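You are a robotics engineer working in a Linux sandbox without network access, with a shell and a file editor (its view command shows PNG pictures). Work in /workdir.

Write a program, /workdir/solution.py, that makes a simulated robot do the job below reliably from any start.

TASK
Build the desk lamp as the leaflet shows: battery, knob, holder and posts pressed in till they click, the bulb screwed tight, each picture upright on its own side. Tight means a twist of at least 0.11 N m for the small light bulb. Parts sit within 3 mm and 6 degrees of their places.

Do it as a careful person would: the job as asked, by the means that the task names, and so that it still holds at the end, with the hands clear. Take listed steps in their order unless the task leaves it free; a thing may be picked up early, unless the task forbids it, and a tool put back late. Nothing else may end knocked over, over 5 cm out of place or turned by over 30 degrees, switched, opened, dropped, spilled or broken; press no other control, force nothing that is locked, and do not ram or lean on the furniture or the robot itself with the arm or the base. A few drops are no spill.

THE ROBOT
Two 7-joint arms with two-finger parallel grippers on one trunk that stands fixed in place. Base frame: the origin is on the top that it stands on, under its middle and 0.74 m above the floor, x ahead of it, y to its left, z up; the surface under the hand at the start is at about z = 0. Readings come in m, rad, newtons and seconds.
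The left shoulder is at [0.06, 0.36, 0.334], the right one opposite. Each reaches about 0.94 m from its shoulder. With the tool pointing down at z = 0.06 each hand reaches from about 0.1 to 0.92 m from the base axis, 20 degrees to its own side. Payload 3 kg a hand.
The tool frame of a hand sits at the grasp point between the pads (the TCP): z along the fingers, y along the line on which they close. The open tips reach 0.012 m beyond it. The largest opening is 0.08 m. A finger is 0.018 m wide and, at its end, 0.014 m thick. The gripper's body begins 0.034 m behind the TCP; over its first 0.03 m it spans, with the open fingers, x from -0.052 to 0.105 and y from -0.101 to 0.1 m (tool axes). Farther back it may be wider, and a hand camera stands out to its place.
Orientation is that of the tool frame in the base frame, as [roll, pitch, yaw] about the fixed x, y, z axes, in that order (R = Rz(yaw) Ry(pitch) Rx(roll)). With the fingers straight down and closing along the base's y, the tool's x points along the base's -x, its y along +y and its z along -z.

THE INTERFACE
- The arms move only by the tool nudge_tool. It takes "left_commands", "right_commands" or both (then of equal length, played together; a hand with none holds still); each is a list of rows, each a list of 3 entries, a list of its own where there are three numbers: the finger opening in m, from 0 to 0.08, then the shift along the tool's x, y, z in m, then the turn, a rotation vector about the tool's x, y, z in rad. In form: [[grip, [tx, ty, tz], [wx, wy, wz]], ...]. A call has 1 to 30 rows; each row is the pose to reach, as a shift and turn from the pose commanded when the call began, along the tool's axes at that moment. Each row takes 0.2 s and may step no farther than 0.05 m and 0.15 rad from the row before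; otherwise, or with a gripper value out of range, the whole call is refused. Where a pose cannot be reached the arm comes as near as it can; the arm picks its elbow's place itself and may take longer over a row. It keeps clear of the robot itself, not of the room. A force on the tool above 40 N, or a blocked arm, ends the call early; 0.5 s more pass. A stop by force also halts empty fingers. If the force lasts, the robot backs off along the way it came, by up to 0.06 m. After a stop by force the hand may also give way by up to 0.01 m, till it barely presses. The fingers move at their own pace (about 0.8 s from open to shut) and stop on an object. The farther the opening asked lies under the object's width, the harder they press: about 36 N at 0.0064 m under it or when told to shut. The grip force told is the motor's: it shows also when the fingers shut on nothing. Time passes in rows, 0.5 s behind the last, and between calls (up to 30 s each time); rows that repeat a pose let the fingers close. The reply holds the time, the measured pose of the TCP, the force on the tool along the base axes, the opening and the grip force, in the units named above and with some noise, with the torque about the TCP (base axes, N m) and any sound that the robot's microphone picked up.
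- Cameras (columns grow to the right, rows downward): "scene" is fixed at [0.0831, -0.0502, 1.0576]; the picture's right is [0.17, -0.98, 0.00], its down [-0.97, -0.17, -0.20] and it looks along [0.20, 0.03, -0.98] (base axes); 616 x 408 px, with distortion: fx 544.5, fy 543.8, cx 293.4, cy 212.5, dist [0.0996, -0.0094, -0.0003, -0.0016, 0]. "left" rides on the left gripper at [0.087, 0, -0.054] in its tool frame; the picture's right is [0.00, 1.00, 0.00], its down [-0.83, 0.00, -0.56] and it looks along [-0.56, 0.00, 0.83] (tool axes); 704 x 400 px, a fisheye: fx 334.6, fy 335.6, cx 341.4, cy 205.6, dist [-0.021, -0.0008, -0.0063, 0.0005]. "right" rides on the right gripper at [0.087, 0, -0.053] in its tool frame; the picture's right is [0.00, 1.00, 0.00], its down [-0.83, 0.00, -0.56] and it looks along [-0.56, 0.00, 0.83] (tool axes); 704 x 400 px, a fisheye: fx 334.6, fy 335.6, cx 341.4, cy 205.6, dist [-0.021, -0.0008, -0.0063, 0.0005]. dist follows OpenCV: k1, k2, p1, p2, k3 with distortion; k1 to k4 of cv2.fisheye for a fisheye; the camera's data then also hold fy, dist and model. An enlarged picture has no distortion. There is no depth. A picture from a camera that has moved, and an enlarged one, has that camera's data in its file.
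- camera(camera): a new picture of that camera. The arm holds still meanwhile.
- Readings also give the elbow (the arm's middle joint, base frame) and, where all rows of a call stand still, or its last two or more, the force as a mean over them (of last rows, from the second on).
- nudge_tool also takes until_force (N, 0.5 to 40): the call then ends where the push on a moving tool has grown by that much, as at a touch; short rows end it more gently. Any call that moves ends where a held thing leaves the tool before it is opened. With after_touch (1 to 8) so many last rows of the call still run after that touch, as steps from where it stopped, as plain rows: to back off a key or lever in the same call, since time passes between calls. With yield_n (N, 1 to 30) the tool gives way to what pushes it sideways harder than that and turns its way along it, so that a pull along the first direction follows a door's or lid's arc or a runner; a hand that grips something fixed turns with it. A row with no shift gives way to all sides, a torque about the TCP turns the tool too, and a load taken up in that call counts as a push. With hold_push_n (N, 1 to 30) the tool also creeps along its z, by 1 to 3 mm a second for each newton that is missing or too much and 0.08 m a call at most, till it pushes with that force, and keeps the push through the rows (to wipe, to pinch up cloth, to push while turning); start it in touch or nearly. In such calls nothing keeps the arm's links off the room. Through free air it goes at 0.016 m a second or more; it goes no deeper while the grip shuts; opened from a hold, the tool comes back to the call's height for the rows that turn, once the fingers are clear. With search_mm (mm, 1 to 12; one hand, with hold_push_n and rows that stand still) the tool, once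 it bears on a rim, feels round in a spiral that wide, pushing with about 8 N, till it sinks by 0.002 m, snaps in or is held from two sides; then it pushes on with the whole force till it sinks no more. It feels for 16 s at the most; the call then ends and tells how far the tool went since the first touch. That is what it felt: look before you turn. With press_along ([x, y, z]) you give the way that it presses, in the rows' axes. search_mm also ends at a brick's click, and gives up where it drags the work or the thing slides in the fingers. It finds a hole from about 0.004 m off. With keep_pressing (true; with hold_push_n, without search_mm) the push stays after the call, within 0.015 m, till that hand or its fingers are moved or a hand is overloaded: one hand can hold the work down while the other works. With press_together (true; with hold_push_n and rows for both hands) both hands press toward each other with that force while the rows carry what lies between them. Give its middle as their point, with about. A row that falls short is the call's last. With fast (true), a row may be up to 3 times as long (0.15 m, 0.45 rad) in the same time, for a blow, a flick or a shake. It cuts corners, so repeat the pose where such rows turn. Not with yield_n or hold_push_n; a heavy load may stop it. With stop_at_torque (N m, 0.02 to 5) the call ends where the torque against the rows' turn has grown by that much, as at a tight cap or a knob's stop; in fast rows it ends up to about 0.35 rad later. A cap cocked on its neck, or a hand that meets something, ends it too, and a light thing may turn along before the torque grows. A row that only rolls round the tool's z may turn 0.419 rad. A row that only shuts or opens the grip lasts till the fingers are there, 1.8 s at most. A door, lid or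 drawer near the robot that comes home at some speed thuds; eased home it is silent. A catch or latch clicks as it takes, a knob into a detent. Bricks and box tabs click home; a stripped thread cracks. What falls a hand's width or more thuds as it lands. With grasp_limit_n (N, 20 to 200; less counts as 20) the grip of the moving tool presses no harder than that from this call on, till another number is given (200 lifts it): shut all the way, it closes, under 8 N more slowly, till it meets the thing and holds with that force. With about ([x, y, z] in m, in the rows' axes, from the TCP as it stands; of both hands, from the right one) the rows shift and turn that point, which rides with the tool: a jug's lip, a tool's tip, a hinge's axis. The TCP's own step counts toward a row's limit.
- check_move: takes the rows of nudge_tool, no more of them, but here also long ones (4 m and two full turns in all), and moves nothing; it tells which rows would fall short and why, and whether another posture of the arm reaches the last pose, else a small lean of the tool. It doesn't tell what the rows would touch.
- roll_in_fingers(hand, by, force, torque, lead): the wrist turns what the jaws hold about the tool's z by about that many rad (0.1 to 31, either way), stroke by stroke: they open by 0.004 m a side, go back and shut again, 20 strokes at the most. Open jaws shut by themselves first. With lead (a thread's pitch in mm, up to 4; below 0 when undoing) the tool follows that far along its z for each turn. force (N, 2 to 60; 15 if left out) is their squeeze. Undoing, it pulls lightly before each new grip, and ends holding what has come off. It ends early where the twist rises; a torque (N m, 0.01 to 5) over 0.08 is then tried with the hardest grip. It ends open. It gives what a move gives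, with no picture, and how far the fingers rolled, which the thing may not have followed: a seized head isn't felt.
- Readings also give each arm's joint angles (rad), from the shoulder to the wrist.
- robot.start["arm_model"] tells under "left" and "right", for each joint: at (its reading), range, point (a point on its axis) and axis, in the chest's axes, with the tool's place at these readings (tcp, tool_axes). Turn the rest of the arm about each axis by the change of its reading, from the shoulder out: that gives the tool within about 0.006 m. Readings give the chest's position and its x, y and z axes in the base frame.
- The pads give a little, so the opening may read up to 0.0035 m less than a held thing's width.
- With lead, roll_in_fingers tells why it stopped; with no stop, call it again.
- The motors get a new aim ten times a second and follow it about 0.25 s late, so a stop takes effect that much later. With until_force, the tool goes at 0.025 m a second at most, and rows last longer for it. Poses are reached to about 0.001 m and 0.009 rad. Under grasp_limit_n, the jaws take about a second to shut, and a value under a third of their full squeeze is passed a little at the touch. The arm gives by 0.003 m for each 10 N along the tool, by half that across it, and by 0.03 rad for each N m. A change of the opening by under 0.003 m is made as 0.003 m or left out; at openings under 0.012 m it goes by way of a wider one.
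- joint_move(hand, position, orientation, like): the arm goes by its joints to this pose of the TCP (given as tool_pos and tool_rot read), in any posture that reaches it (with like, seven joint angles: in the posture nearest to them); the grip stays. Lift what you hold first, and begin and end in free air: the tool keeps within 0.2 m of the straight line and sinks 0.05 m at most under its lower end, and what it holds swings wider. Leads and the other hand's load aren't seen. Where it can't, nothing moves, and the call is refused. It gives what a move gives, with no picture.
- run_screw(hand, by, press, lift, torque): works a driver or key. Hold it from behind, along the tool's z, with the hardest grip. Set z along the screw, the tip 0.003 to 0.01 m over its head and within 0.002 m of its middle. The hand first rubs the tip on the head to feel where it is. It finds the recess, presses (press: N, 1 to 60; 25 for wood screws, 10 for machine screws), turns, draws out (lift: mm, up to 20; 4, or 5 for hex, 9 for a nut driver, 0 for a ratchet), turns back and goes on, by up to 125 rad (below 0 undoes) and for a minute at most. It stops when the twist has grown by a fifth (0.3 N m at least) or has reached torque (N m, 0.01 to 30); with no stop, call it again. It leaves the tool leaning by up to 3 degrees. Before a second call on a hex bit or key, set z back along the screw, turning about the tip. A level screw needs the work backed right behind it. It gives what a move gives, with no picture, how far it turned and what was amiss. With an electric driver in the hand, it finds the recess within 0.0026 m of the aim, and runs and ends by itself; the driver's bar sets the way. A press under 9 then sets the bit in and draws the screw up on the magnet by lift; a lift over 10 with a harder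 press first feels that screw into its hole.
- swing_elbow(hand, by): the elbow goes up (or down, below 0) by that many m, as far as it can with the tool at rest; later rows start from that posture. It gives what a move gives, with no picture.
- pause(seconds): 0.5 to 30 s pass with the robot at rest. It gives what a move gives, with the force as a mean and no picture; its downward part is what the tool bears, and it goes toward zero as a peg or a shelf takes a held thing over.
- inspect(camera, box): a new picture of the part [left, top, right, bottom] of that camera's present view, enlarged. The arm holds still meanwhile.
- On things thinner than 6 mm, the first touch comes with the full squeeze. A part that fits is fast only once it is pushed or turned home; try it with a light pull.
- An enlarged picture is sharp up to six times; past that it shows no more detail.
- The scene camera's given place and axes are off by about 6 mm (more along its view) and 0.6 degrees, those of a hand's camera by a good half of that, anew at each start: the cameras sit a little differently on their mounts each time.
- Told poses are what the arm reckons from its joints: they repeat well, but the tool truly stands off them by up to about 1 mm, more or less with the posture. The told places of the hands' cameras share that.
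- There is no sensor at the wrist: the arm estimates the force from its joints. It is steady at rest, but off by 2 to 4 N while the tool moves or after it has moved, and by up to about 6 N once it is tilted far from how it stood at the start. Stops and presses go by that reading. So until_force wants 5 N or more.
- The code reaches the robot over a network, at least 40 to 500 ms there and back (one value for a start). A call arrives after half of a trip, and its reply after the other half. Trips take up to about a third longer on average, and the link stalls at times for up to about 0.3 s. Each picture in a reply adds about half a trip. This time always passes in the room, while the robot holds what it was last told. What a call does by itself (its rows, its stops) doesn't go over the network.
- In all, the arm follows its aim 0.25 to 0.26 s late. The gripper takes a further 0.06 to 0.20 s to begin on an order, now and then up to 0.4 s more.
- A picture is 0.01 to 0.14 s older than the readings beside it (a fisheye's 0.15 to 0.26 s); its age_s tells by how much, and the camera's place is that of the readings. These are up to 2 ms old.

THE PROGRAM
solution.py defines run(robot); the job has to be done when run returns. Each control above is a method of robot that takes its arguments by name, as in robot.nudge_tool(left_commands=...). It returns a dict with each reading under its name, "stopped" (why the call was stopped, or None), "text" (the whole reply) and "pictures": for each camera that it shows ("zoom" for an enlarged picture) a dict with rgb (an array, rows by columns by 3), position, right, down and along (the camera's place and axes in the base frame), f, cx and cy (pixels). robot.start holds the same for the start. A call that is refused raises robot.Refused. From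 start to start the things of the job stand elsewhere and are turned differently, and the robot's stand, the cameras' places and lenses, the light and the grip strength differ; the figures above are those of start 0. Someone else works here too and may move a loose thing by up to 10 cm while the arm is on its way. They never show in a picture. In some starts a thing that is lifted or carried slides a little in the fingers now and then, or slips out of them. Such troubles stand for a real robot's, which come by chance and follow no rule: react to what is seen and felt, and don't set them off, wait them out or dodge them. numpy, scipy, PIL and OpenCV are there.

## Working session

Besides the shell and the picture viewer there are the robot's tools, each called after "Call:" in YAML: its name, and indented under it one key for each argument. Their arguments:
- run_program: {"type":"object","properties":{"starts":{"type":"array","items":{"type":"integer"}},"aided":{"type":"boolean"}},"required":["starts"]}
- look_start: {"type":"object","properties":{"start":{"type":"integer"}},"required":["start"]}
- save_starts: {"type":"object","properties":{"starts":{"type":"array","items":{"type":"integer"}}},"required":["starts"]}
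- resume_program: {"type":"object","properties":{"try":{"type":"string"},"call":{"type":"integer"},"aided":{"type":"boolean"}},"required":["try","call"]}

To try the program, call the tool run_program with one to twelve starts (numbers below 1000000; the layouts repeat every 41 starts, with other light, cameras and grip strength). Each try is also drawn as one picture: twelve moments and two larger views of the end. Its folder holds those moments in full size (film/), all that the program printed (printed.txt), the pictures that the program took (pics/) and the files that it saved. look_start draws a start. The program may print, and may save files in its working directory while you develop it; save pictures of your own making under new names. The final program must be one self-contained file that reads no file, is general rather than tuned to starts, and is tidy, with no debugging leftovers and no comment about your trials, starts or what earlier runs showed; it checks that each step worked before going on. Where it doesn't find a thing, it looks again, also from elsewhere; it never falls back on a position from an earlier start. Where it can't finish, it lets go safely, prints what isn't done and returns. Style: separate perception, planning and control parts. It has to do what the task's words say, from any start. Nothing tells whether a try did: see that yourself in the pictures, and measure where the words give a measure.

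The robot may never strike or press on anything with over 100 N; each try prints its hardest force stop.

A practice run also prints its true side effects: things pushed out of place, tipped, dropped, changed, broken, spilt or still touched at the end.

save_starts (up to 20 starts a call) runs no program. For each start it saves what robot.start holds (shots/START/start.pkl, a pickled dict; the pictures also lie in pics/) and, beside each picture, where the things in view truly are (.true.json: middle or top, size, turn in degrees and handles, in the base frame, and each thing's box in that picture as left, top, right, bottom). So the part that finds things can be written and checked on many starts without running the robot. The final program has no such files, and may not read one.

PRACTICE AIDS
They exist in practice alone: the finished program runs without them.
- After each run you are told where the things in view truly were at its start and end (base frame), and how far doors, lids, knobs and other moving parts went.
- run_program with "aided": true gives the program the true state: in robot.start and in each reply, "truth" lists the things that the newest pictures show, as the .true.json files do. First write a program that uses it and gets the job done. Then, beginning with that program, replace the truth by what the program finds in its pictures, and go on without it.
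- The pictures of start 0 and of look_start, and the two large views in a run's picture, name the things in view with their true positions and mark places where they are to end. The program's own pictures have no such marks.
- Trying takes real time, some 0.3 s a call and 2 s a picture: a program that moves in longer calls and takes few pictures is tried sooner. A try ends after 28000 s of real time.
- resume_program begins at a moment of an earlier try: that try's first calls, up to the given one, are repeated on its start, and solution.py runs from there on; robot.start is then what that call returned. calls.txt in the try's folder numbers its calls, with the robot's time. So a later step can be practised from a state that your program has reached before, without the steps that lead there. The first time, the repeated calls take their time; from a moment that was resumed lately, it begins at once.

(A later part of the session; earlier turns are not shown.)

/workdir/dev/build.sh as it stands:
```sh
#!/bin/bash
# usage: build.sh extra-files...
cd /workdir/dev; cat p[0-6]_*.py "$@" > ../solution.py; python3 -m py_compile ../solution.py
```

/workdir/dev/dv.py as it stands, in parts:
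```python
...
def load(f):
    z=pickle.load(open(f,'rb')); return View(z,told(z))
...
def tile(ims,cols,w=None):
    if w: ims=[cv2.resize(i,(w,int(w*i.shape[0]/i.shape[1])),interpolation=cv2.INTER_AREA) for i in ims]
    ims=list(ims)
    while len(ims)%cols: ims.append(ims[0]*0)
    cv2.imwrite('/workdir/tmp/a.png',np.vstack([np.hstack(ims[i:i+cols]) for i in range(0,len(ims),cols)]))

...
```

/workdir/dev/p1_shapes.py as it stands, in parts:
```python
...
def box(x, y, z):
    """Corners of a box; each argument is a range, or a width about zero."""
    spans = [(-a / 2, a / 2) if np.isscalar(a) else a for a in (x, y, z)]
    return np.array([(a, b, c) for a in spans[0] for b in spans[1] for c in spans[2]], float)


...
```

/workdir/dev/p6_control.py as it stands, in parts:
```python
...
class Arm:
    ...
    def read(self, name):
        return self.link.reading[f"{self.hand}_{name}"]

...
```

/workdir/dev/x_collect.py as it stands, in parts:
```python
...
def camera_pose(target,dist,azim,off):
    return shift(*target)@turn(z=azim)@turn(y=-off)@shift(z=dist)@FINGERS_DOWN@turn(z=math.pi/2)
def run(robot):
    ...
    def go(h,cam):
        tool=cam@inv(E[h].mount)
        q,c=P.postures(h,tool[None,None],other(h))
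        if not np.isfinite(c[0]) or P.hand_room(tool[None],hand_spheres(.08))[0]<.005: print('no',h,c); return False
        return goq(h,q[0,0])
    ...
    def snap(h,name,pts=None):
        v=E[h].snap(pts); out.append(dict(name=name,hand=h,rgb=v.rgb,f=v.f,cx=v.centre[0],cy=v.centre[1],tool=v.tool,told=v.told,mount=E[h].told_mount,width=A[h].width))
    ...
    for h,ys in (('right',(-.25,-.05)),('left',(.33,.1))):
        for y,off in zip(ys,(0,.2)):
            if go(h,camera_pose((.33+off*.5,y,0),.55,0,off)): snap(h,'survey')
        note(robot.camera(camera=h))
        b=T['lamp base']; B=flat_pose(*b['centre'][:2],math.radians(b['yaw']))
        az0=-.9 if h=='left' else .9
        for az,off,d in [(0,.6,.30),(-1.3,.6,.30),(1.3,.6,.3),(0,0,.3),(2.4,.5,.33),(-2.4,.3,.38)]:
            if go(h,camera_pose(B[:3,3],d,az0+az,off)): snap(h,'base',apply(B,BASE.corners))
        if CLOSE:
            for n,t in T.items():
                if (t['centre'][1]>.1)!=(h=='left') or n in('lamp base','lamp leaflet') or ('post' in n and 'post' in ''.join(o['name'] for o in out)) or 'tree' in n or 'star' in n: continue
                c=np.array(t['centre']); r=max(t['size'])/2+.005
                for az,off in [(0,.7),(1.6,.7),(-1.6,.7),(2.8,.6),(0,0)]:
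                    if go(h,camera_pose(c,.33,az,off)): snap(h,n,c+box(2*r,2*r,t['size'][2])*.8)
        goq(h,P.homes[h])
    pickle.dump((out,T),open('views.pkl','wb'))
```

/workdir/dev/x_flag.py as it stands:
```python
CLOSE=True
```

View /workdir/tmp/a.png

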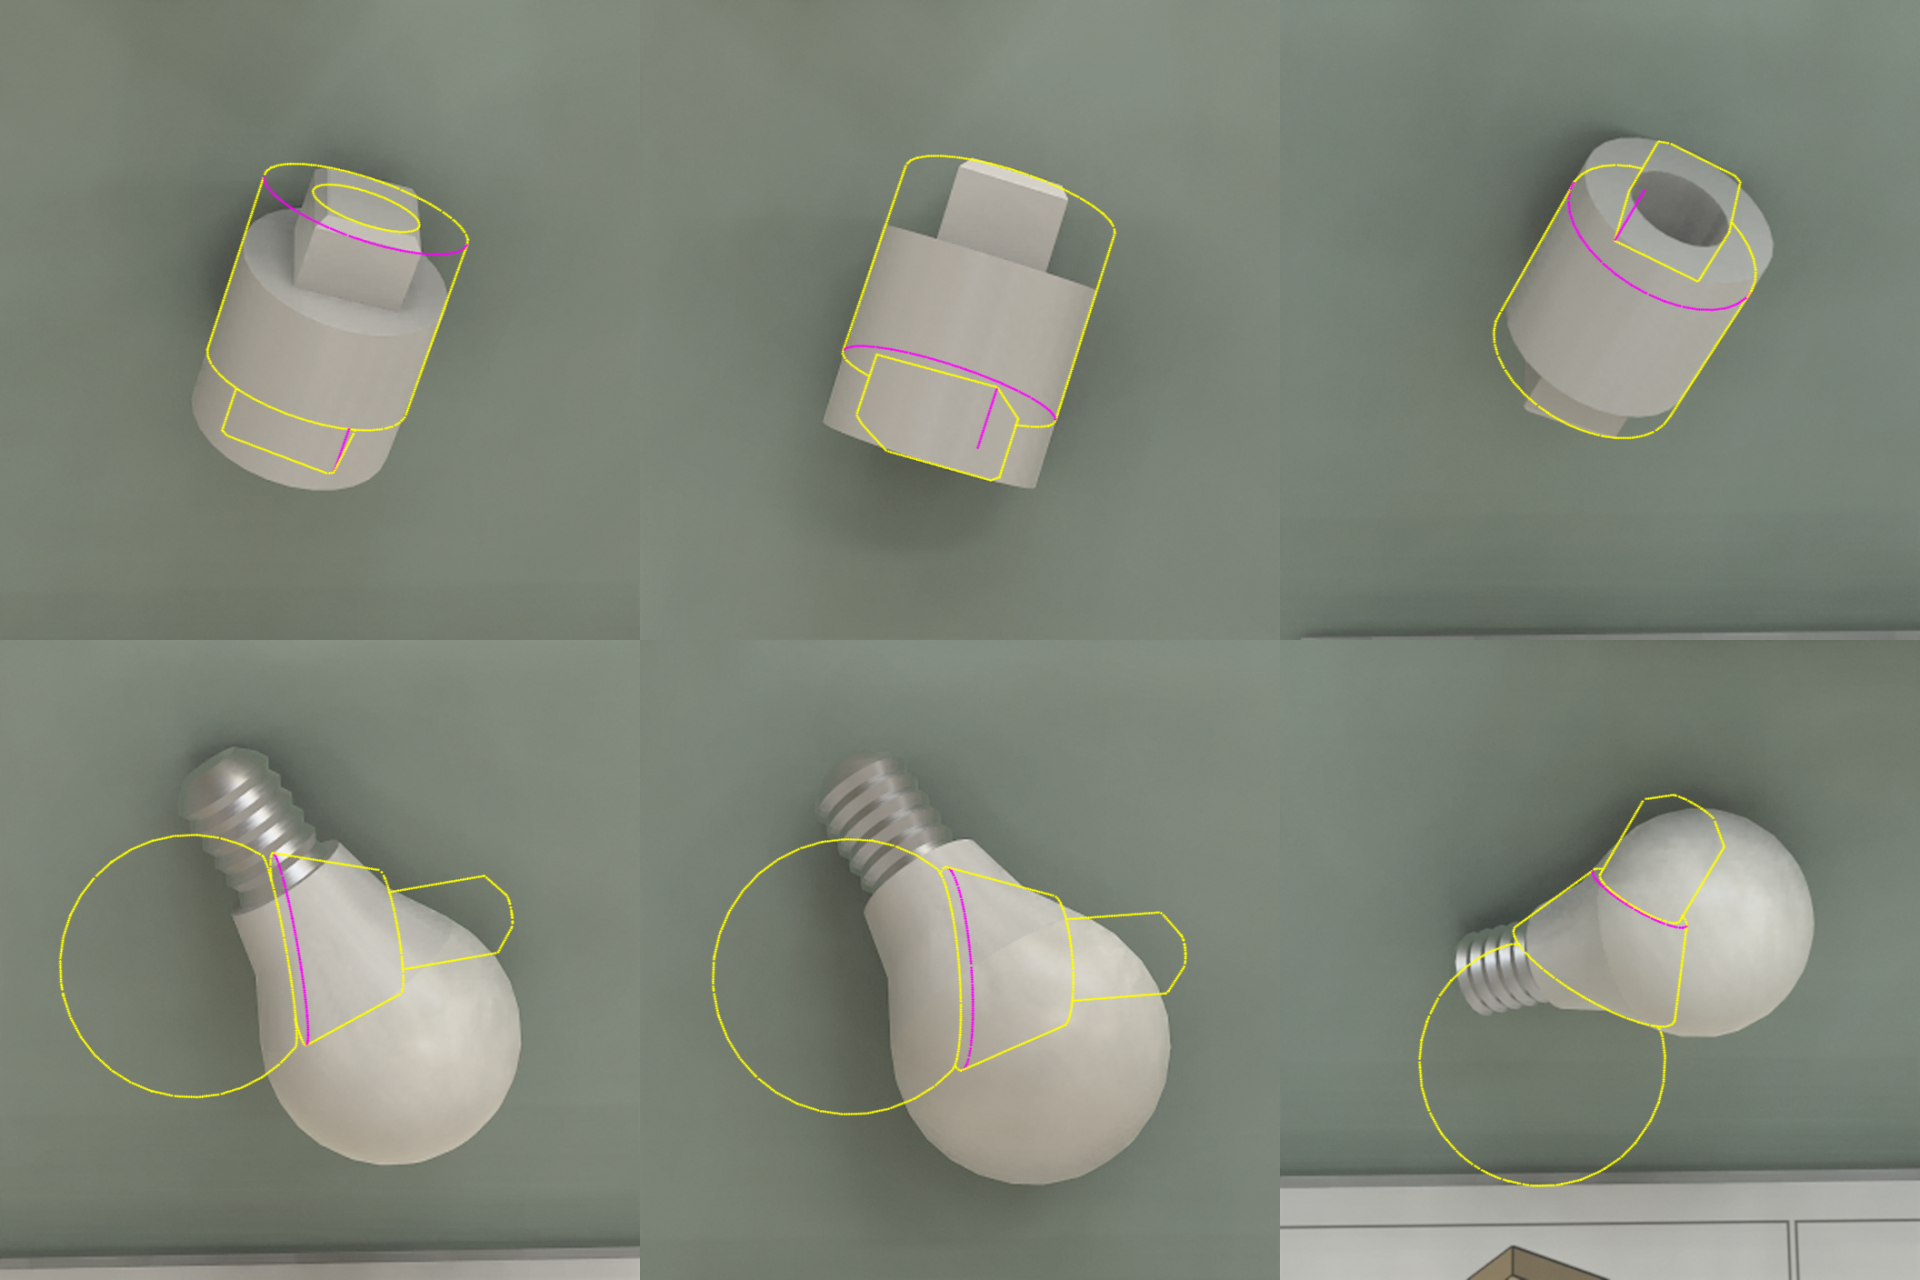

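```bash
cd /workdir; echo "CLOSE=False" > dev/x_flag.py; python3 - <<'E'
s=open('dev/x_collect.py').read()
s=s.replace("""    pickle.dump""","""    pickle.dump""")
s=s.replace("""        if CLOSE:""","""        for n in ('bulb holder','small light bulb','lamp battery','dimmer knob','red heart panel','lamp roof'):
            t=T.get(n)
            if t and (t['centre'][1]>.05)==(h=='left'):
                for az,off in [(0,.3),(1.5*az0,.3),(-1.5*az0,.3)]:
                    if go(h,camera_pose(np.array(t['centre']),.3,az,off)): snap(h,n,np.array(t['centre'])+box(.16,.16,.02)); break
        if CLOSE:""")
open('dev/x_collect.py','w').write(s)
E
dev/build.sh x_collect.py x_flag.py
```

```text
(no output)
```

Call:
run_program:
  starts: [1,2,3,4,5,6,7,8,9,10]
  aided: true

```text
start 1: the program ran to its end; ended at 107 s after 73 calls; force stops 0; side effects: none; picture: runs/008_start1/film.png
truly, at the start (base frame, m): lamp base middle [0.264, 0.076, 0.018], turned 99.0 degrees; green tree panel middle [0.413, 0.489, 0.059], turned -95.0 degrees; blue rocket panel middle [0.4, 0.326, 0.059], turned -95.0 degrees; yellow star panel middle [0.393, 0.244, 0.059], turned -95.0 degrees; red heart panel middle [0.404, 0.408, 0.059], turned -95.0 degrees; lamp roof middle [0.215, 0.332, 0.012], turned 157.0 degrees; corner post middle [0.438, -0.087, 0.072], turned -90.0 degrees; corner post middle [0.438, -0.139, 0.072], turned -90.0 degrees; corner post middle [0.438, -0.191, 0.072], turned -90.0 degrees; corner post middle [0.438, -0.243, 0.072], turned -90.0 degrees; bulb holder middle [0.504, -0.019, 0.014], turned 105.0 degrees; small light bulb middle [0.48, 0.089, 0.014], turned -61.0 degrees; lamp battery middle [0.25, 0.191, 0.009],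 turned 160.0 degrees; dimmer knob middle [0.171, -0.101, 0.009], turned 165.0 degrees; panel stand middle [0.402, 0.367, 0.01], turned -95.0 degrees; lamp leaflet middle [0.66, 0.11, 0.133], turned -90.0 degrees
truly, at the end (base frame, m): lamp base middle [0.264, 0.076, 0.018], turned 99.0 degrees; green tree panel middle [0.413, 0.489, 0.059], turned -95.0 degrees; blue rocket panel middle [0.4, 0.326, 0.059], turned -95.0 degrees; yellow star panel middle [0.393, 0.244, 0.059], turned -95.0 degrees; red heart panel middle [0.404, 0.408, 0.059], turned -95.0 degrees; lamp roof middle [0.215, 0.332, 0.012], turned 157.0 degrees; corner post middle [0.438, -0.087, 0.072], turned -90.0 degrees; corner post middle [0.438, -0.139, 0.072], turned -90.0 degrees; corner post middle [0.438, -0.191, 0.072], turned -90.0 degrees; corner post middle [0.438, -0.243, 0.072], turned -90.0 degrees; bulb holder middle [0.504, -0.019, 0.014], turned 105.0 degrees; small light bulb middle [0.48, 0.089, 0.014], turned -61.0 degrees; lamp battery middle [0.25, 0.191, 0.009], turned 160.0 degrees; dimmer knob middle [0.171, -0.101, 0.009], turned 165.0 degrees
no right [inf]
no left [inf]
no left [inf]
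no left [inf]
no left [inf]

start 2: the program ran to its end; ended at 99 s after 68 calls; force stops 0; side effects: none; picture: runs/008_start2/film.png
truly, at the start (base frame, m): lamp base middle [0.399, 0.085, 0.018], turned 65.0 degrees; green tree panel middle [0.357, 0.521, 0.059], turned -69.0 degrees; blue rocket panel middle [0.417, 0.368, 0.059], turned -69.0 degrees; yellow star panel middle [0.446, 0.291, 0.059], turned -69.0 degrees; red heart panel middle [0.384, 0.443, 0.059], turned -69.0 degrees; lamp roof middle [0.154, 0.131, 0.012], turned 5.0 degrees; corner post middle [0.411, -0.078, 0.072], turned -86.0 degrees; corner post middle [0.415, -0.13, 0.072], turned -86.0 degrees; corner post middle [0.419, -0.182, 0.072], turned -86.0 degrees; corner post middle [0.423, -0.233, 0.072], turned -86.0 degrees; bulb holder middle [0.486, -0.076, 0.014], turned -110.0 degrees; small light bulb middle [0.591, -0.213, 0.014], turned -6.0 degrees; lamp battery middle [0.244, -0.077, 0.009], turned 35.0 degrees; dimmer knob middle [0.215, -0.215, 0.009], turned 90.0 degrees; lamp leaflet middle [0.635, 0.152, 0.133], turned -89.0 degrees; lamp parts stand middle [0.382, -0.158, 0.009], turned -86.0 degrees
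truly, at the end (base frame, m): lamp base middle [0.399, 0.085, 0.018], turned 65.0 degrees; green tree panel middle [0.357, 0.521, 0.059], turned -69.0 degrees; blue rocket panel middle [0.417, 0.368, 0.059], turned -69.0 degrees; yellow star panel middle [0.446, 0.291, 0.059], turned -69.0 degrees; red heart panel middle [0.384, 0.443, 0.059], turned -69.0 degrees; lamp roof middle [0.154, 0.131, 0.012], turned 5.0 degrees; corner post middle [0.411, -0.078, 0.072], turned -86.0 degrees; corner post middle [0.415, -0.13, 0.072], turned -86.0 degrees; corner post middle [0.419, -0.182, 0.072], turned -86.0 degrees; corner post middle [0.423, -0.233, 0.072], turned -86.0 degrees; bulb holder middle [0.486, -0.076, 0.014], turned -110.0 degrees; small light bulb middle [0.591, -0.213, 0.014], turned -6.0 degrees; lamp battery middle [0.244, -0.077, 0.009], turned 35.0 degrees; dimmer knob middle [0.215, -0.215, 0.009], turned 90.0 degrees
no right [inf]
no right [0.104]
no right [0.107]
no right [0.162]
no right [inf]
no right [inf]
no right [inf]
no left [inf]

start 3: the program ran to its end; ended at 90 s after 68 calls; force stops 0; side effects: none; picture: runs/008_start3/film.png
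truly, at the start (base frame, m): lamp base middle [0.368, 0.014, 0.018], turned -93.0 degrees; green tree panel middle [0.483, 0.397, 0.059], turned -92.0 degrees; blue rocket panel middle [0.477, 0.233, 0.059], turned -92.0 degrees; yellow star panel middle [0.473, 0.151, 0.059], turned -92.0 degrees; red heart panel middle [0.477, 0.315, 0.059], turned -92.0 degrees; lamp roof middle [0.186, 0.211, 0.012], turned -62.0 degrees; corner post middle [0.368, -0.208, 0.072], turned -83.0 degrees; corner post middle [0.375, -0.259, 0.072], turned -83.0 degrees; corner post middle [0.382, -0.311, 0.072], turned -83.0 degrees; corner post middle [0.389, -0.363, 0.072], turned -83.0 degrees; bulb holder middle [0.139, -0.006, 0.014], turned -157.0 degrees; small light bulb middle [0.467, -0.2, 0.014], turned 25.0 degrees; lamp battery middle [0.344, -0.086, 0.009], turned -7.0 degrees; dimmer knob middle [0.188, -0.145, 0.009], turned 165.0 degrees; lamp leaflet middle [0.645, 0.046, 0.133], turned -91.0 degrees; panel stand middle [0.477, 0.274, 0.01], turned -92.0 degrees
truly, at the end (base frame, m): lamp base middle [0.368, 0.014, 0.018], turned -93.0 degrees; green tree panel middle [0.483, 0.397, 0.059], turned -92.0 degrees; blue rocket panel middle [0.477, 0.233, 0.059], turned -92.0 degrees; yellow star panel middle [0.473, 0.151, 0.059], turned -92.0 degrees; red heart panel middle [0.477, 0.315, 0.059], turned -92.0 degrees; lamp roof middle [0.186, 0.211, 0.012], turned -62.0 degrees; corner post middle [0.368, -0.208, 0.072], turned -83.0 degrees; corner post middle [0.375, -0.259, 0.072], turned -83.0 degrees; corner post middle [0.382, -0.311, 0.072], turned -83.0 degrees; corner post middle [0.389, -0.363, 0.072], turned -83.0 degrees; bulb holder middle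 [0.139, -0.006, 0.014], turned -157.0 degrees; small light bulb middle [0.467, -0.2, 0.014], turned 25.0 degrees; lamp battery middle [0.344, -0.086, 0.009], turned -7.0 degrees; dimmer knob middle [0.188, -0.145, 0.009], turned 165.0 degrees
no right [inf]
no left [inf]
no left [inf]
no left [inf]
no left [inf]

start 4: the program ran to its end; ended at 129 s after 73 calls; force stops 0; side effects: none; picture: runs/008_start4/film.png
truly, at the start (base frame, m): lamp base middle [0.303, 0.127, 0.018], turned -87.0 degrees; green tree panel middle [0.377, 0.49, 0.059], turned -62.0 degrees; blue rocket panel middle [0.453, 0.344, 0.059], turned -62.0 degrees; yellow star panel middle [0.491, 0.272, 0.059], turned -62.0 degrees; red heart panel middle [0.412, 0.416, 0.059], turned -62.0 degrees; lamp roof middle [0.215, 0.295, 0.012], turned 97.0 degrees; corner post middle [0.426, -0.045, 0.072], turned -94.0 degrees; corner post middle [0.422, -0.097, 0.072], turned -94.0 degrees; corner post middle [0.418, -0.149, 0.072], turned -94.0 degrees; corner post middle [0.415, -0.201, 0.072], turned -94.0 degrees; bulb holder middle [0.509, 0.016, 0.014], turned -92.0 degrees; small light bulb middle [0.534, -0.187, 0.014], turned 13.0 degrees; lamp battery middle [0.136, 0.099, 0.009], turned -39.0 degrees; dimmer knob middle [0.185, 0.003, 0.009], turned 147.0 degrees; lamp leaflet middle [0.661, 0.07, 0.133], turned -91.0 degrees; panel stand middle [0.432, 0.38, 0.01], turned -62.0 degrees
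truly, at the end (base frame, m): lamp base middle [0.303, 0.127, 0.018], turned -87.0 degrees; green tree panel middle [0.377, 0.49, 0.059], turned -62.0 degrees; blue rocket panel middle [0.453, 0.344, 0.059], turned -62.0 degrees; yellow star panel middle [0.491, 0.272, 0.059], turned -62.0 degrees; red heart panel middle [0.412, 0.416, 0.059], turned -62.0 degrees; lamp roof middle [0.215, 0.295, 0.012], turned 97.0 degrees; corner post middle [0.426, -0.045, 0.072], turned -94.0 degrees; corner post middle [0.422, -0.097, 0.072], turned -94.0 degrees; corner post middle [0.418, -0.149, 0.072], turned -94.0 degrees; corner post middle [0.415, -0.201, 0.072], turned -94.0 degrees; bulb holder middle [0.509, 0.016, 0.014], turned -92.0 degrees; small light bulb middle [0.534, -0.187, 0.014], turned 13.0 degrees; lamp battery middle [0.136, 0.099, 0.009], turned -39.0 degrees; dimmer knob middle [0.185, 0.003, 0.009], turned 147.0 degrees
no right [inf]
no left [inf]
no left [inf]
no left [inf]
no left [inf]

start 5: the program ran to its end; ended at 110 s after 78 calls; force stops 0; side effects: none; picture: runs/008_start5/film.png
truly, at the start (base frame, m): lamp base middle [0.293, 0.072, 0.018], turned -94.0 degrees; green tree panel middle [0.413, 0.505, 0.059], turned -82.0 degrees; blue rocket panel middle [0.436, 0.342, 0.059], turned -82.0 degrees; yellow star panel middle [0.447, 0.261, 0.059], turned -82.0 degrees; red heart panel middle [0.422, 0.423, 0.059], turned -82.0 degrees; lamp roof middle [0.293, 0.35, 0.012], turned -15.0 degrees; corner post middle [0.4, -0.076, 0.072], turned -79.0 degrees; corner post middle [0.41, -0.127, 0.072], turned -79.0 degrees; corner post middle [0.42, -0.178, 0.072], turned -79.0 degrees; corner post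 middle [0.43, -0.229, 0.072], turned -79.0 degrees; bulb holder middle [0.143, -0.081, 0.014], turned 28.0 degrees; small light bulb middle [0.454, 0.1, 0.014], turned -79.0 degrees; lamp battery middle [0.529, -0.141, 0.009], turned 69.0 degrees; dimmer knob middle [0.144, -0.006, 0.009], turned -73.0 degrees; lamp leaflet middle [0.633, 0.154, 0.133], turned -87.0 degrees; lamp parts stand middle [0.381, -0.16, 0.009], turned -79.0 degrees
truly, at the end (base frame, m): lamp base middle [0.293, 0.072, 0.018], turned -94.0 degrees; green tree panel middle [0.413, 0.505, 0.059], turned -82.0 degrees; blue rocket panel middle [0.436, 0.342, 0.059], turned -82.0 degrees; yellow star panel middle [0.447, 0.261, 0.059], turned -82.0 degrees; red heart panel middle [0.422, 0.423, 0.059], turned -82.0 degrees; lamp roof middle [0.293, 0.35, 0.012], turned -15.0 degrees; corner post middle [0.4, -0.076, 0.072], turned -79.0 degrees; corner post middle [0.41, -0.127, 0.072], turned -79.0 degrees; corner post middle [0.42, -0.178, 0.072], turned -79.0 degrees; corner post middle [0.43, -0.229, 0.072], turned -79.0 degrees; bulb holder middle [0.143, -0.081, 0.014], turned 28.0 degrees; small light bulb middle [0.454, 0.1, 0.014], turned -79.0 degrees; lamp battery middle [0.529, -0.141, 0.009], turned 69.0 degrees; dimmer knob middle [0.144, -0.006, 0.009], turned -73.0 degrees
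no right [inf]
no left [inf]

start 6: the program ran to its end; ended at 97 s after 69 calls; force stops 0; side effects: none; picture: runs/008_start6/film.png
truly, at the start (base frame, m): lamp base middle [0.429, 0.062, 0.018], turned -168.0 degrees; green tree panel middle [0.355, 0.531, 0.059], turned -90.0 degrees; blue rocket panel middle [0.356, 0.367, 0.059], turned -90.0 degrees; yellow star panel middle [0.356, 0.285, 0.059], turned -90.0 degrees; red heart panel middle [0.353, 0.449, 0.059], turned -90.0 degrees; lamp roof middle [0.209, 0.227, 0.012], turned -65.0 degrees; corner post middle [0.403, -0.097, 0.072], turned -92.0 degrees; corner post middle [0.401, -0.149, 0.072], turned -92.0 degrees; corner post middle [0.399, -0.201, 0.072], turned -92.0 degrees; corner post middle [0.398, -0.253, 0.072], turned -92.0 degrees; bulb holder middle [0.261, -0.098, 0.014], turned 140.0 degrees; small light bulb middle [0.259, -0.255, 0.014], turned -50.0 degrees; lamp battery middle [0.481, -0.322, 0.009], turned 95.0 degrees; dimmer knob middle [0.276, 0.025, 0.009], turned 127.0 degrees; lamp leaflet middle [0.622, 0.138, 0.133], turned -90.0 degrees; lamp parts stand middle [0.365, -0.174, 0.009], turned -92.0 degrees
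truly, at the end (base frame, m): lamp base middle [0.429, 0.062, 0.018], turned -168.0 degrees; green tree panel middle [0.355, 0.531, 0.059], turned -90.0 degrees; blue rocket panel middle [0.356, 0.367, 0.059], turned -90.0 degrees; yellow star panel middle [0.356, 0.285, 0.059], turned -90.0 degrees; red heart panel middle [0.353, 0.449, 0.059], turned -90.0 degrees; lamp roof middle [0.209, 0.227, 0.012], turned -65.0 degrees; corner post middle [0.403, -0.097, 0.072], turned -92.0 degrees; corner post middle [0.401, -0.149, 0.072], turned -92.0 degrees; corner post middle [0.399, -0.201, 0.072], turned -92.0 degrees; corner post middle [0.398, -0.253, 0.072], turned -92.0 degrees; bulb holder middle [0.261, -0.098, 0.014], turned 140.0 degrees; small light bulb middle [0.259, -0.255, 0.014], turned -50.0 degrees; lamp battery middle [0.481, -0.322, 0.009], turned 95.0 degrees; dimmer knob middle [0.276, 0.025, 0.009], turned 127.0 degrees
no right [0.012]
no right [inf]
no right [inf]
no right [inf]
no right [inf]
no left [inf]
no left [inf]
no left [inf]
no left [inf]

start 7: the program ran to its end; ended at 120 s after 67 calls; force stops 0; side effects: none; picture: runs/008_start7/film.png
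truly, at the start (base frame, m): lamp base middle [0.297, 0.08, 0.018], turned 23.0 degrees; green tree panel middle [0.485, 0.479, 0.059], turned -91.0 degrees; blue rocket panel middle [0.483, 0.315, 0.059], turned -91.0 degrees; yellow star panel middle [0.482, 0.233, 0.059], turned -91.0 degrees; red heart panel middle [0.481, 0.397, 0.059], turned -91.0 degrees; lamp roof middle [0.258, 0.364, 0.012], turned 127.0 degrees; corner post middle [0.393, -0.071, 0.072], turned -84.0 degrees; corner post middle [0.398, -0.122, 0.072], turned -84.0 degrees; corner post middle [0.403, -0.174, 0.072], turned -84.0 degrees; corner post middle [0.409, -0.226, 0.072], turned -84.0 degrees; bulb holder middle [0.487, 0.107, 0.014], turned -99.0 degrees; small light bulb middle [0.512, -0.068, 0.014], turned 24.0 degrees; lamp battery middle [0.551, -0.274, 0.009], turned 72.0 degrees; dimmer knob middle [0.191, -0.11, 0.009], turned 79.0 degrees; lamp leaflet middle [0.652, 0.091, 0.133], turned -90.0 degrees; panel stand middle [0.482, 0.356, 0.01], turned -91.0 degrees
truly, at the end (base frame, m): lamp base middle [0.297, 0.08, 0.018], turned 23.0 degrees; green tree panel middle [0.485, 0.479, 0.059], turned -91.0 degrees; blue rocket panel middle [0.483, 0.315, 0.059], turned -91.0 degrees; yellow star panel middle [0.482, 0.233, 0.059], turned -91.0 degrees; red heart panel middle [0.481, 0.397, 0.059], turned -91.0 degrees; lamp roof middle [0.258, 0.364, 0.012], turned 127.0 degrees; corner post middle [0.393, -0.071, 0.072], turned -84.0 degrees; corner post middle [0.398, -0.122, 0.072], turned -84.0 degrees; corner post middle [0.403, -0.174, 0.072], turned -84.0 degrees; corner post middle [0.409, -0.226, 0.072], turned -84.0 degrees; bulb holder middle [0.487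, 0.107, 0.014], turned -99.0 degrees; small light bulb middle [0.512, -0.068, 0.014], turned 24.0 degrees; lamp battery middle [0.551, -0.274, 0.009], turned 72.0 degrees; dimmer knob middle [0.191, -0.11, 0.009], turned 79.0 degrees
no right [inf]
no right [0.149]
no right [0.173]
no right [0.209]
no left [inf]
no left [inf]
no left [inf]
no left [inf]

start 8: the program ran to its end; ended at 92 s after 60 calls; force stops 0; side effects: none; picture: runs/008_start8/film.png
truly, at the start (base frame, m): lamp base middle [0.405, -0.004, 0.018], turned -94.0 degrees; green tree panel middle [0.481, 0.388, 0.059], turned -93.0 degrees; blue rocket panel middle [0.473, 0.224, 0.059], turned -93.0 degrees; yellow star panel middle [0.469, 0.142, 0.059], turned -93.0 degrees; red heart panel middle [0.474, 0.306, 0.059], turned -93.0 degrees; lamp roof middle [0.195, 0.244, 0.012], turned 27.0 degrees; corner post middle [0.454, -0.205, 0.072], turned -113.0 degrees; corner post middle [0.434, -0.253, 0.072], turned -113.0 degrees; corner post middle [0.414, -0.301, 0.072], turned -113.0 degrees; corner post middle [0.394, -0.349, 0.072], turned -113.0 degrees; bulb holder middle [0.515, -0.439, 0.014], turned -150.0 degrees; small light bulb middle [0.287, -0.346, 0.014], turned -167.0 degrees; lamp battery middle [0.227, -0.063, 0.009], turned 100.0 degrees; dimmer knob middle [0.105, -0.171, 0.009], turned 33.0 degrees; lamp leaflet middle [0.636, 0.026, 0.133], turned -93.0 degrees; lamp parts stand middle [0.391, -0.264, 0.009], turned -113.0 degrees
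truly, at the end (base frame, m): lamp base middle [0.405, -0.004, 0.018], turned -94.0 degrees; green tree panel middle [0.481, 0.388, 0.059], turned -93.0 degrees; blue rocket panel middle [0.473, 0.224, 0.059], turned -93.0 degrees; yellow star panel middle [0.469, 0.142, 0.059], turned -93.0 degrees; red heart panel middle [0.474, 0.306, 0.059], turned -93.0 degrees; lamp roof middle [0.195, 0.244, 0.012], turned 27.0 degrees; corner post middle [0.454, -0.205, 0.072], turned -113.0 degrees; corner post middle [0.434, -0.253, 0.072], turned -113.0 degrees; corner post middle [0.414, -0.301, 0.072], turned -113.0 degrees; corner post middle [0.394, -0.349, 0.072], turned -113.0 degrees; bulb holder middle [0.515, -0.439, 0.014], turned -150.0 degrees; small light bulb middle [0.287, -0.346, 0.014], turned -167.0 degrees; lamp battery middle [0.227, -0.063, 0.009], turned 100.0 degrees; dimmer knob middle [0.105, -0.171, 0.009], turned 33.0 degrees
no right [inf]
no right [0.389]
no right [0.28]
no right [0.826]
no right [inf]
no right [inf]
no right [inf]
no right [inf]
no right [inf]
no right [inf]
no left [inf]
no left [inf]
no left [inf]
no left [inf]

start 9: the program ran to its end; ended at 97 s after 59 calls; force stops 0; side effects: none; picture: runs/008_start9/film.png
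truly, at the start (base frame, m): lamp base middle [0.17, 0.018, 0.018], turned -72.0 degrees; green tree panel middle [0.387, 0.518, 0.059], turned -77.0 degrees; blue rocket panel middle [0.423, 0.358, 0.059], turned -77.0 degrees; yellow star panel middle [0.441, 0.278, 0.059], turned -77.0 degrees; red heart panel middle [0.402, 0.437, 0.059], turned -77.0 degrees; lamp roof middle [0.261, 0.28, 0.012], turned -173.0 degrees; corner post middle [0.52, 0.025, 0.072], turned -100.0 degrees; corner post middle [0.51, -0.027, 0.072], turned -100.0 degrees; corner post middle [0.501, -0.078, 0.072], turned -100.0 degrees; corner post middle [0.492, -0.129, 0.072], turned -100.0 degrees; bulb holder middle [0.375, 0.105, 0.014], turned -135.0 degrees; small light bulb middle [0.415, -0.201, 0.014], turned 22.0 degrees; lamp battery middle [0.507, -0.293, 0.009], turned 163.0 degrees; dimmer knob middle [0.306, -0.208, 0.009], turned 149.0 degrees; lamp leaflet middle [0.671, 0.081, 0.133], turned -91.0 degrees; panel stand middle [0.412, 0.398, 0.01], turned -77.0 degrees
truly, at the end (base frame, m): lamp base middle [0.17, 0.018, 0.018], turned -72.0 degrees; green tree panel middle [0.387, 0.518, 0.059], turned -77.0 degrees; blue rocket panel middle [0.423, 0.358, 0.059], turned -77.0 degrees; yellow star panel middle [0.441, 0.278, 0.059], turned -77.0 degrees; red heart panel middle [0.402, 0.437, 0.059], turned -77.0 degrees; lamp roof middle [0.261, 0.28, 0.012], turned -173.0 degrees; corner post middle [0.52, 0.025, 0.072], turned -100.0 degrees; corner post middle [0.51, -0.027, 0.072], turned -100.0 degrees; corner post middle [0.501, -0.078, 0.072], turned -100.0 degrees; corner post middle [0.492, -0.129, 0.072], turned -100.0 degrees; bulb holder middle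 [0.375, 0.105, 0.014], turned -135.0 degrees; small light bulb middle [0.415, -0.201, 0.014], turned 22.0 degrees; lamp battery middle [0.507, -0.293, 0.009], turned 163.0 degrees; dimmer knob middle [0.306, -0.208, 0.009], turned 149.0 degrees
no right [inf]
no right [inf]
no right [inf]
no left [inf]
no left [inf]
no left [inf]
no left [inf]
no left [inf]

start 10: the program ran to its end; ended at 93 s after 65 calls; force stops 0; side effects: none; picture: runs/008_start10/film.png
truly, at the start (base frame, m): lamp base middle [0.415, 0.026, 0.018], turned -104.0 degrees; green tree panel middle [0.425, 0.466, 0.059], turned -84.0 degrees; blue rocket panel middle [0.441, 0.303, 0.059], turned -84.0 degrees; yellow star panel middle [0.45, 0.221, 0.059], turned -84.0 degrees; red heart panel middle [0.43, 0.384, 0.059], turned -84.0 degrees; lamp roof middle [0.241, 0.23, 0.012], turned 100.0 degrees; corner post middle [0.329, -0.125, 0.072], turned -85.0 degrees; corner post middle [0.334, -0.177, 0.072], turned -85.0 degrees; corner post middle [0.339, -0.229, 0.072], turned -85.0 degrees; corner post middle [0.344, -0.281, 0.072], turned -85.0 degrees; bulb holder middle [0.274, 0.013, 0.014], turned -158.0 degrees; small light bulb middle [0.087, -0.086, 0.014], turned -172.0 degrees; lamp battery middle [0.56, -0.164, 0.009], turned 141.0 degrees; dimmer knob middle [0.169, -0.036, 0.009], turned -109.0 degrees; lamp leaflet middle [0.65, 0.164, 0.133], turned -91.0 degrees; panel stand middle [0.436, 0.344, 0.01], turned -84.0 degrees
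truly, at the end (base frame, m): lamp base middle [0.415, 0.026, 0.018], turned -104.0 degrees; green tree panel middle [0.425, 0.466, 0.059], turned -84.0 degrees; blue rocket panel middle [0.441, 0.303, 0.059], turned -84.0 degrees; yellow star panel middle [0.45, 0.221, 0.059], turned -84.0 degrees; red heart panel middle [0.43, 0.384, 0.059], turned -84.0 degrees; lamp roof middle [0.241, 0.23, 0.012], turned 100.0 degrees; corner post middle [0.329, -0.125, 0.072], turned -85.0 degrees; corner post middle [0.334, -0.177, 0.072], turned -85.0 degrees; corner post middle [0.339, -0.229, 0.072], turned -85.0 degrees; corner post middle [0.344, -0.281, 0.072], turned -85.0 degrees; bulb holder middle [0.274, 0.013, 0.014], turned -158.0 degrees; small light bulb middle [0.087, -0.086, 0.014], turned -172.0 degrees; lamp battery middle [0.56, -0.164, 0.009], turned 141.0 degrees; dimmer knob middle [0.169, -0.036, 0.009], turned -109.0 degrees
no right [inf]
no right [inf]
no right [inf]
no right [inf]
no right [0.045]
no right [0.042]
no right [0.097]
no left [inf]
no left [inf]
no left [inf]
no left [inf]
```

```bash
ls /workdir/runs
```

```text
002_start0
003_start0
004_start0
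005_start5
005_start6
005_start9
006_start0
007_start12
008_start1
008_start10
008_start2
008_start3
008_start4
008_start5
008_start6
008_start7
008_start8
008_start9
```

```bash
cd /workdir; cat > tmp/t.py <<'E'
exec(open('/workdir/dev/dv.py').read())
ims=[]
for s in range(1,11):
    out,T=pickle.load(open(f'runs/008_start{s}/views.pkl','rb'))
    sv=[o for o in out if o['name']=='survey']; print(s,len(sv),[o['name'][:6] for o in out if o['name']!='survey'])
    ims+=[sv[0]['rgb'][...,::-1],sv[-1]['rgb'][...,::-1]]
tile(ims,5,390)
E
python3 tmp/t.py
```

```text
1 4 ['base', 'base', 'base', 'base', 'base', 'bulb h', 'dimmer', 'base', 'base', 'base', 'base', 'base', 'small ', 'lamp b', 'red he']
2 4 ['base', 'base', 'base', 'base', 'base', 'bulb h', 'lamp b', 'base', 'base', 'base', 'base', 'base', 'red he', 'lamp r']
3 4 ['base', 'base', 'base', 'base', 'base', 'bulb h', 'small ', 'lamp b', 'dimmer', 'base', 'base', 'base', 'base', 'base', 'red he']
4 4 ['base', 'base', 'base', 'base', 'base', 'bulb h', 'small ', 'dimmer', 'base', 'base', 'base', 'base', 'base', 'lamp b', 'red he']
5 4 ['base', 'base', 'base', 'base', 'base', 'bulb h', 'lamp b', 'dimmer', 'base', 'base', 'base', 'base', 'base', 'small ', 'red he', 'lamp r']
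6 4 ['base', 'base', 'base', 'base', 'bulb h', 'lamp b', 'dimmer', 'base', 'base', 'base', 'base', 'base', 'red he']
7 4 ['base', 'base', 'base', 'base', 'base', 'small ', 'dimmer', 'base', 'base', 'base', 'base', 'base', 'bulb h', 'red he']
8 4 ['base', 'base', 'base', 'base', 'base', 'lamp b', 'base', 'base', 'base', 'base', 'base', 'red he']
9 4 ['base', 'base', 'base', 'small ', 'lamp b', 'dimmer', 'base', 'base', 'base', 'base', 'bulb h', 'red he']
10 4 ['base', 'base', 'base', 'base', 'base', 'bulb h', 'dimmer', 'base', 'base', 'base', 'base', 'base', 'red he']
```

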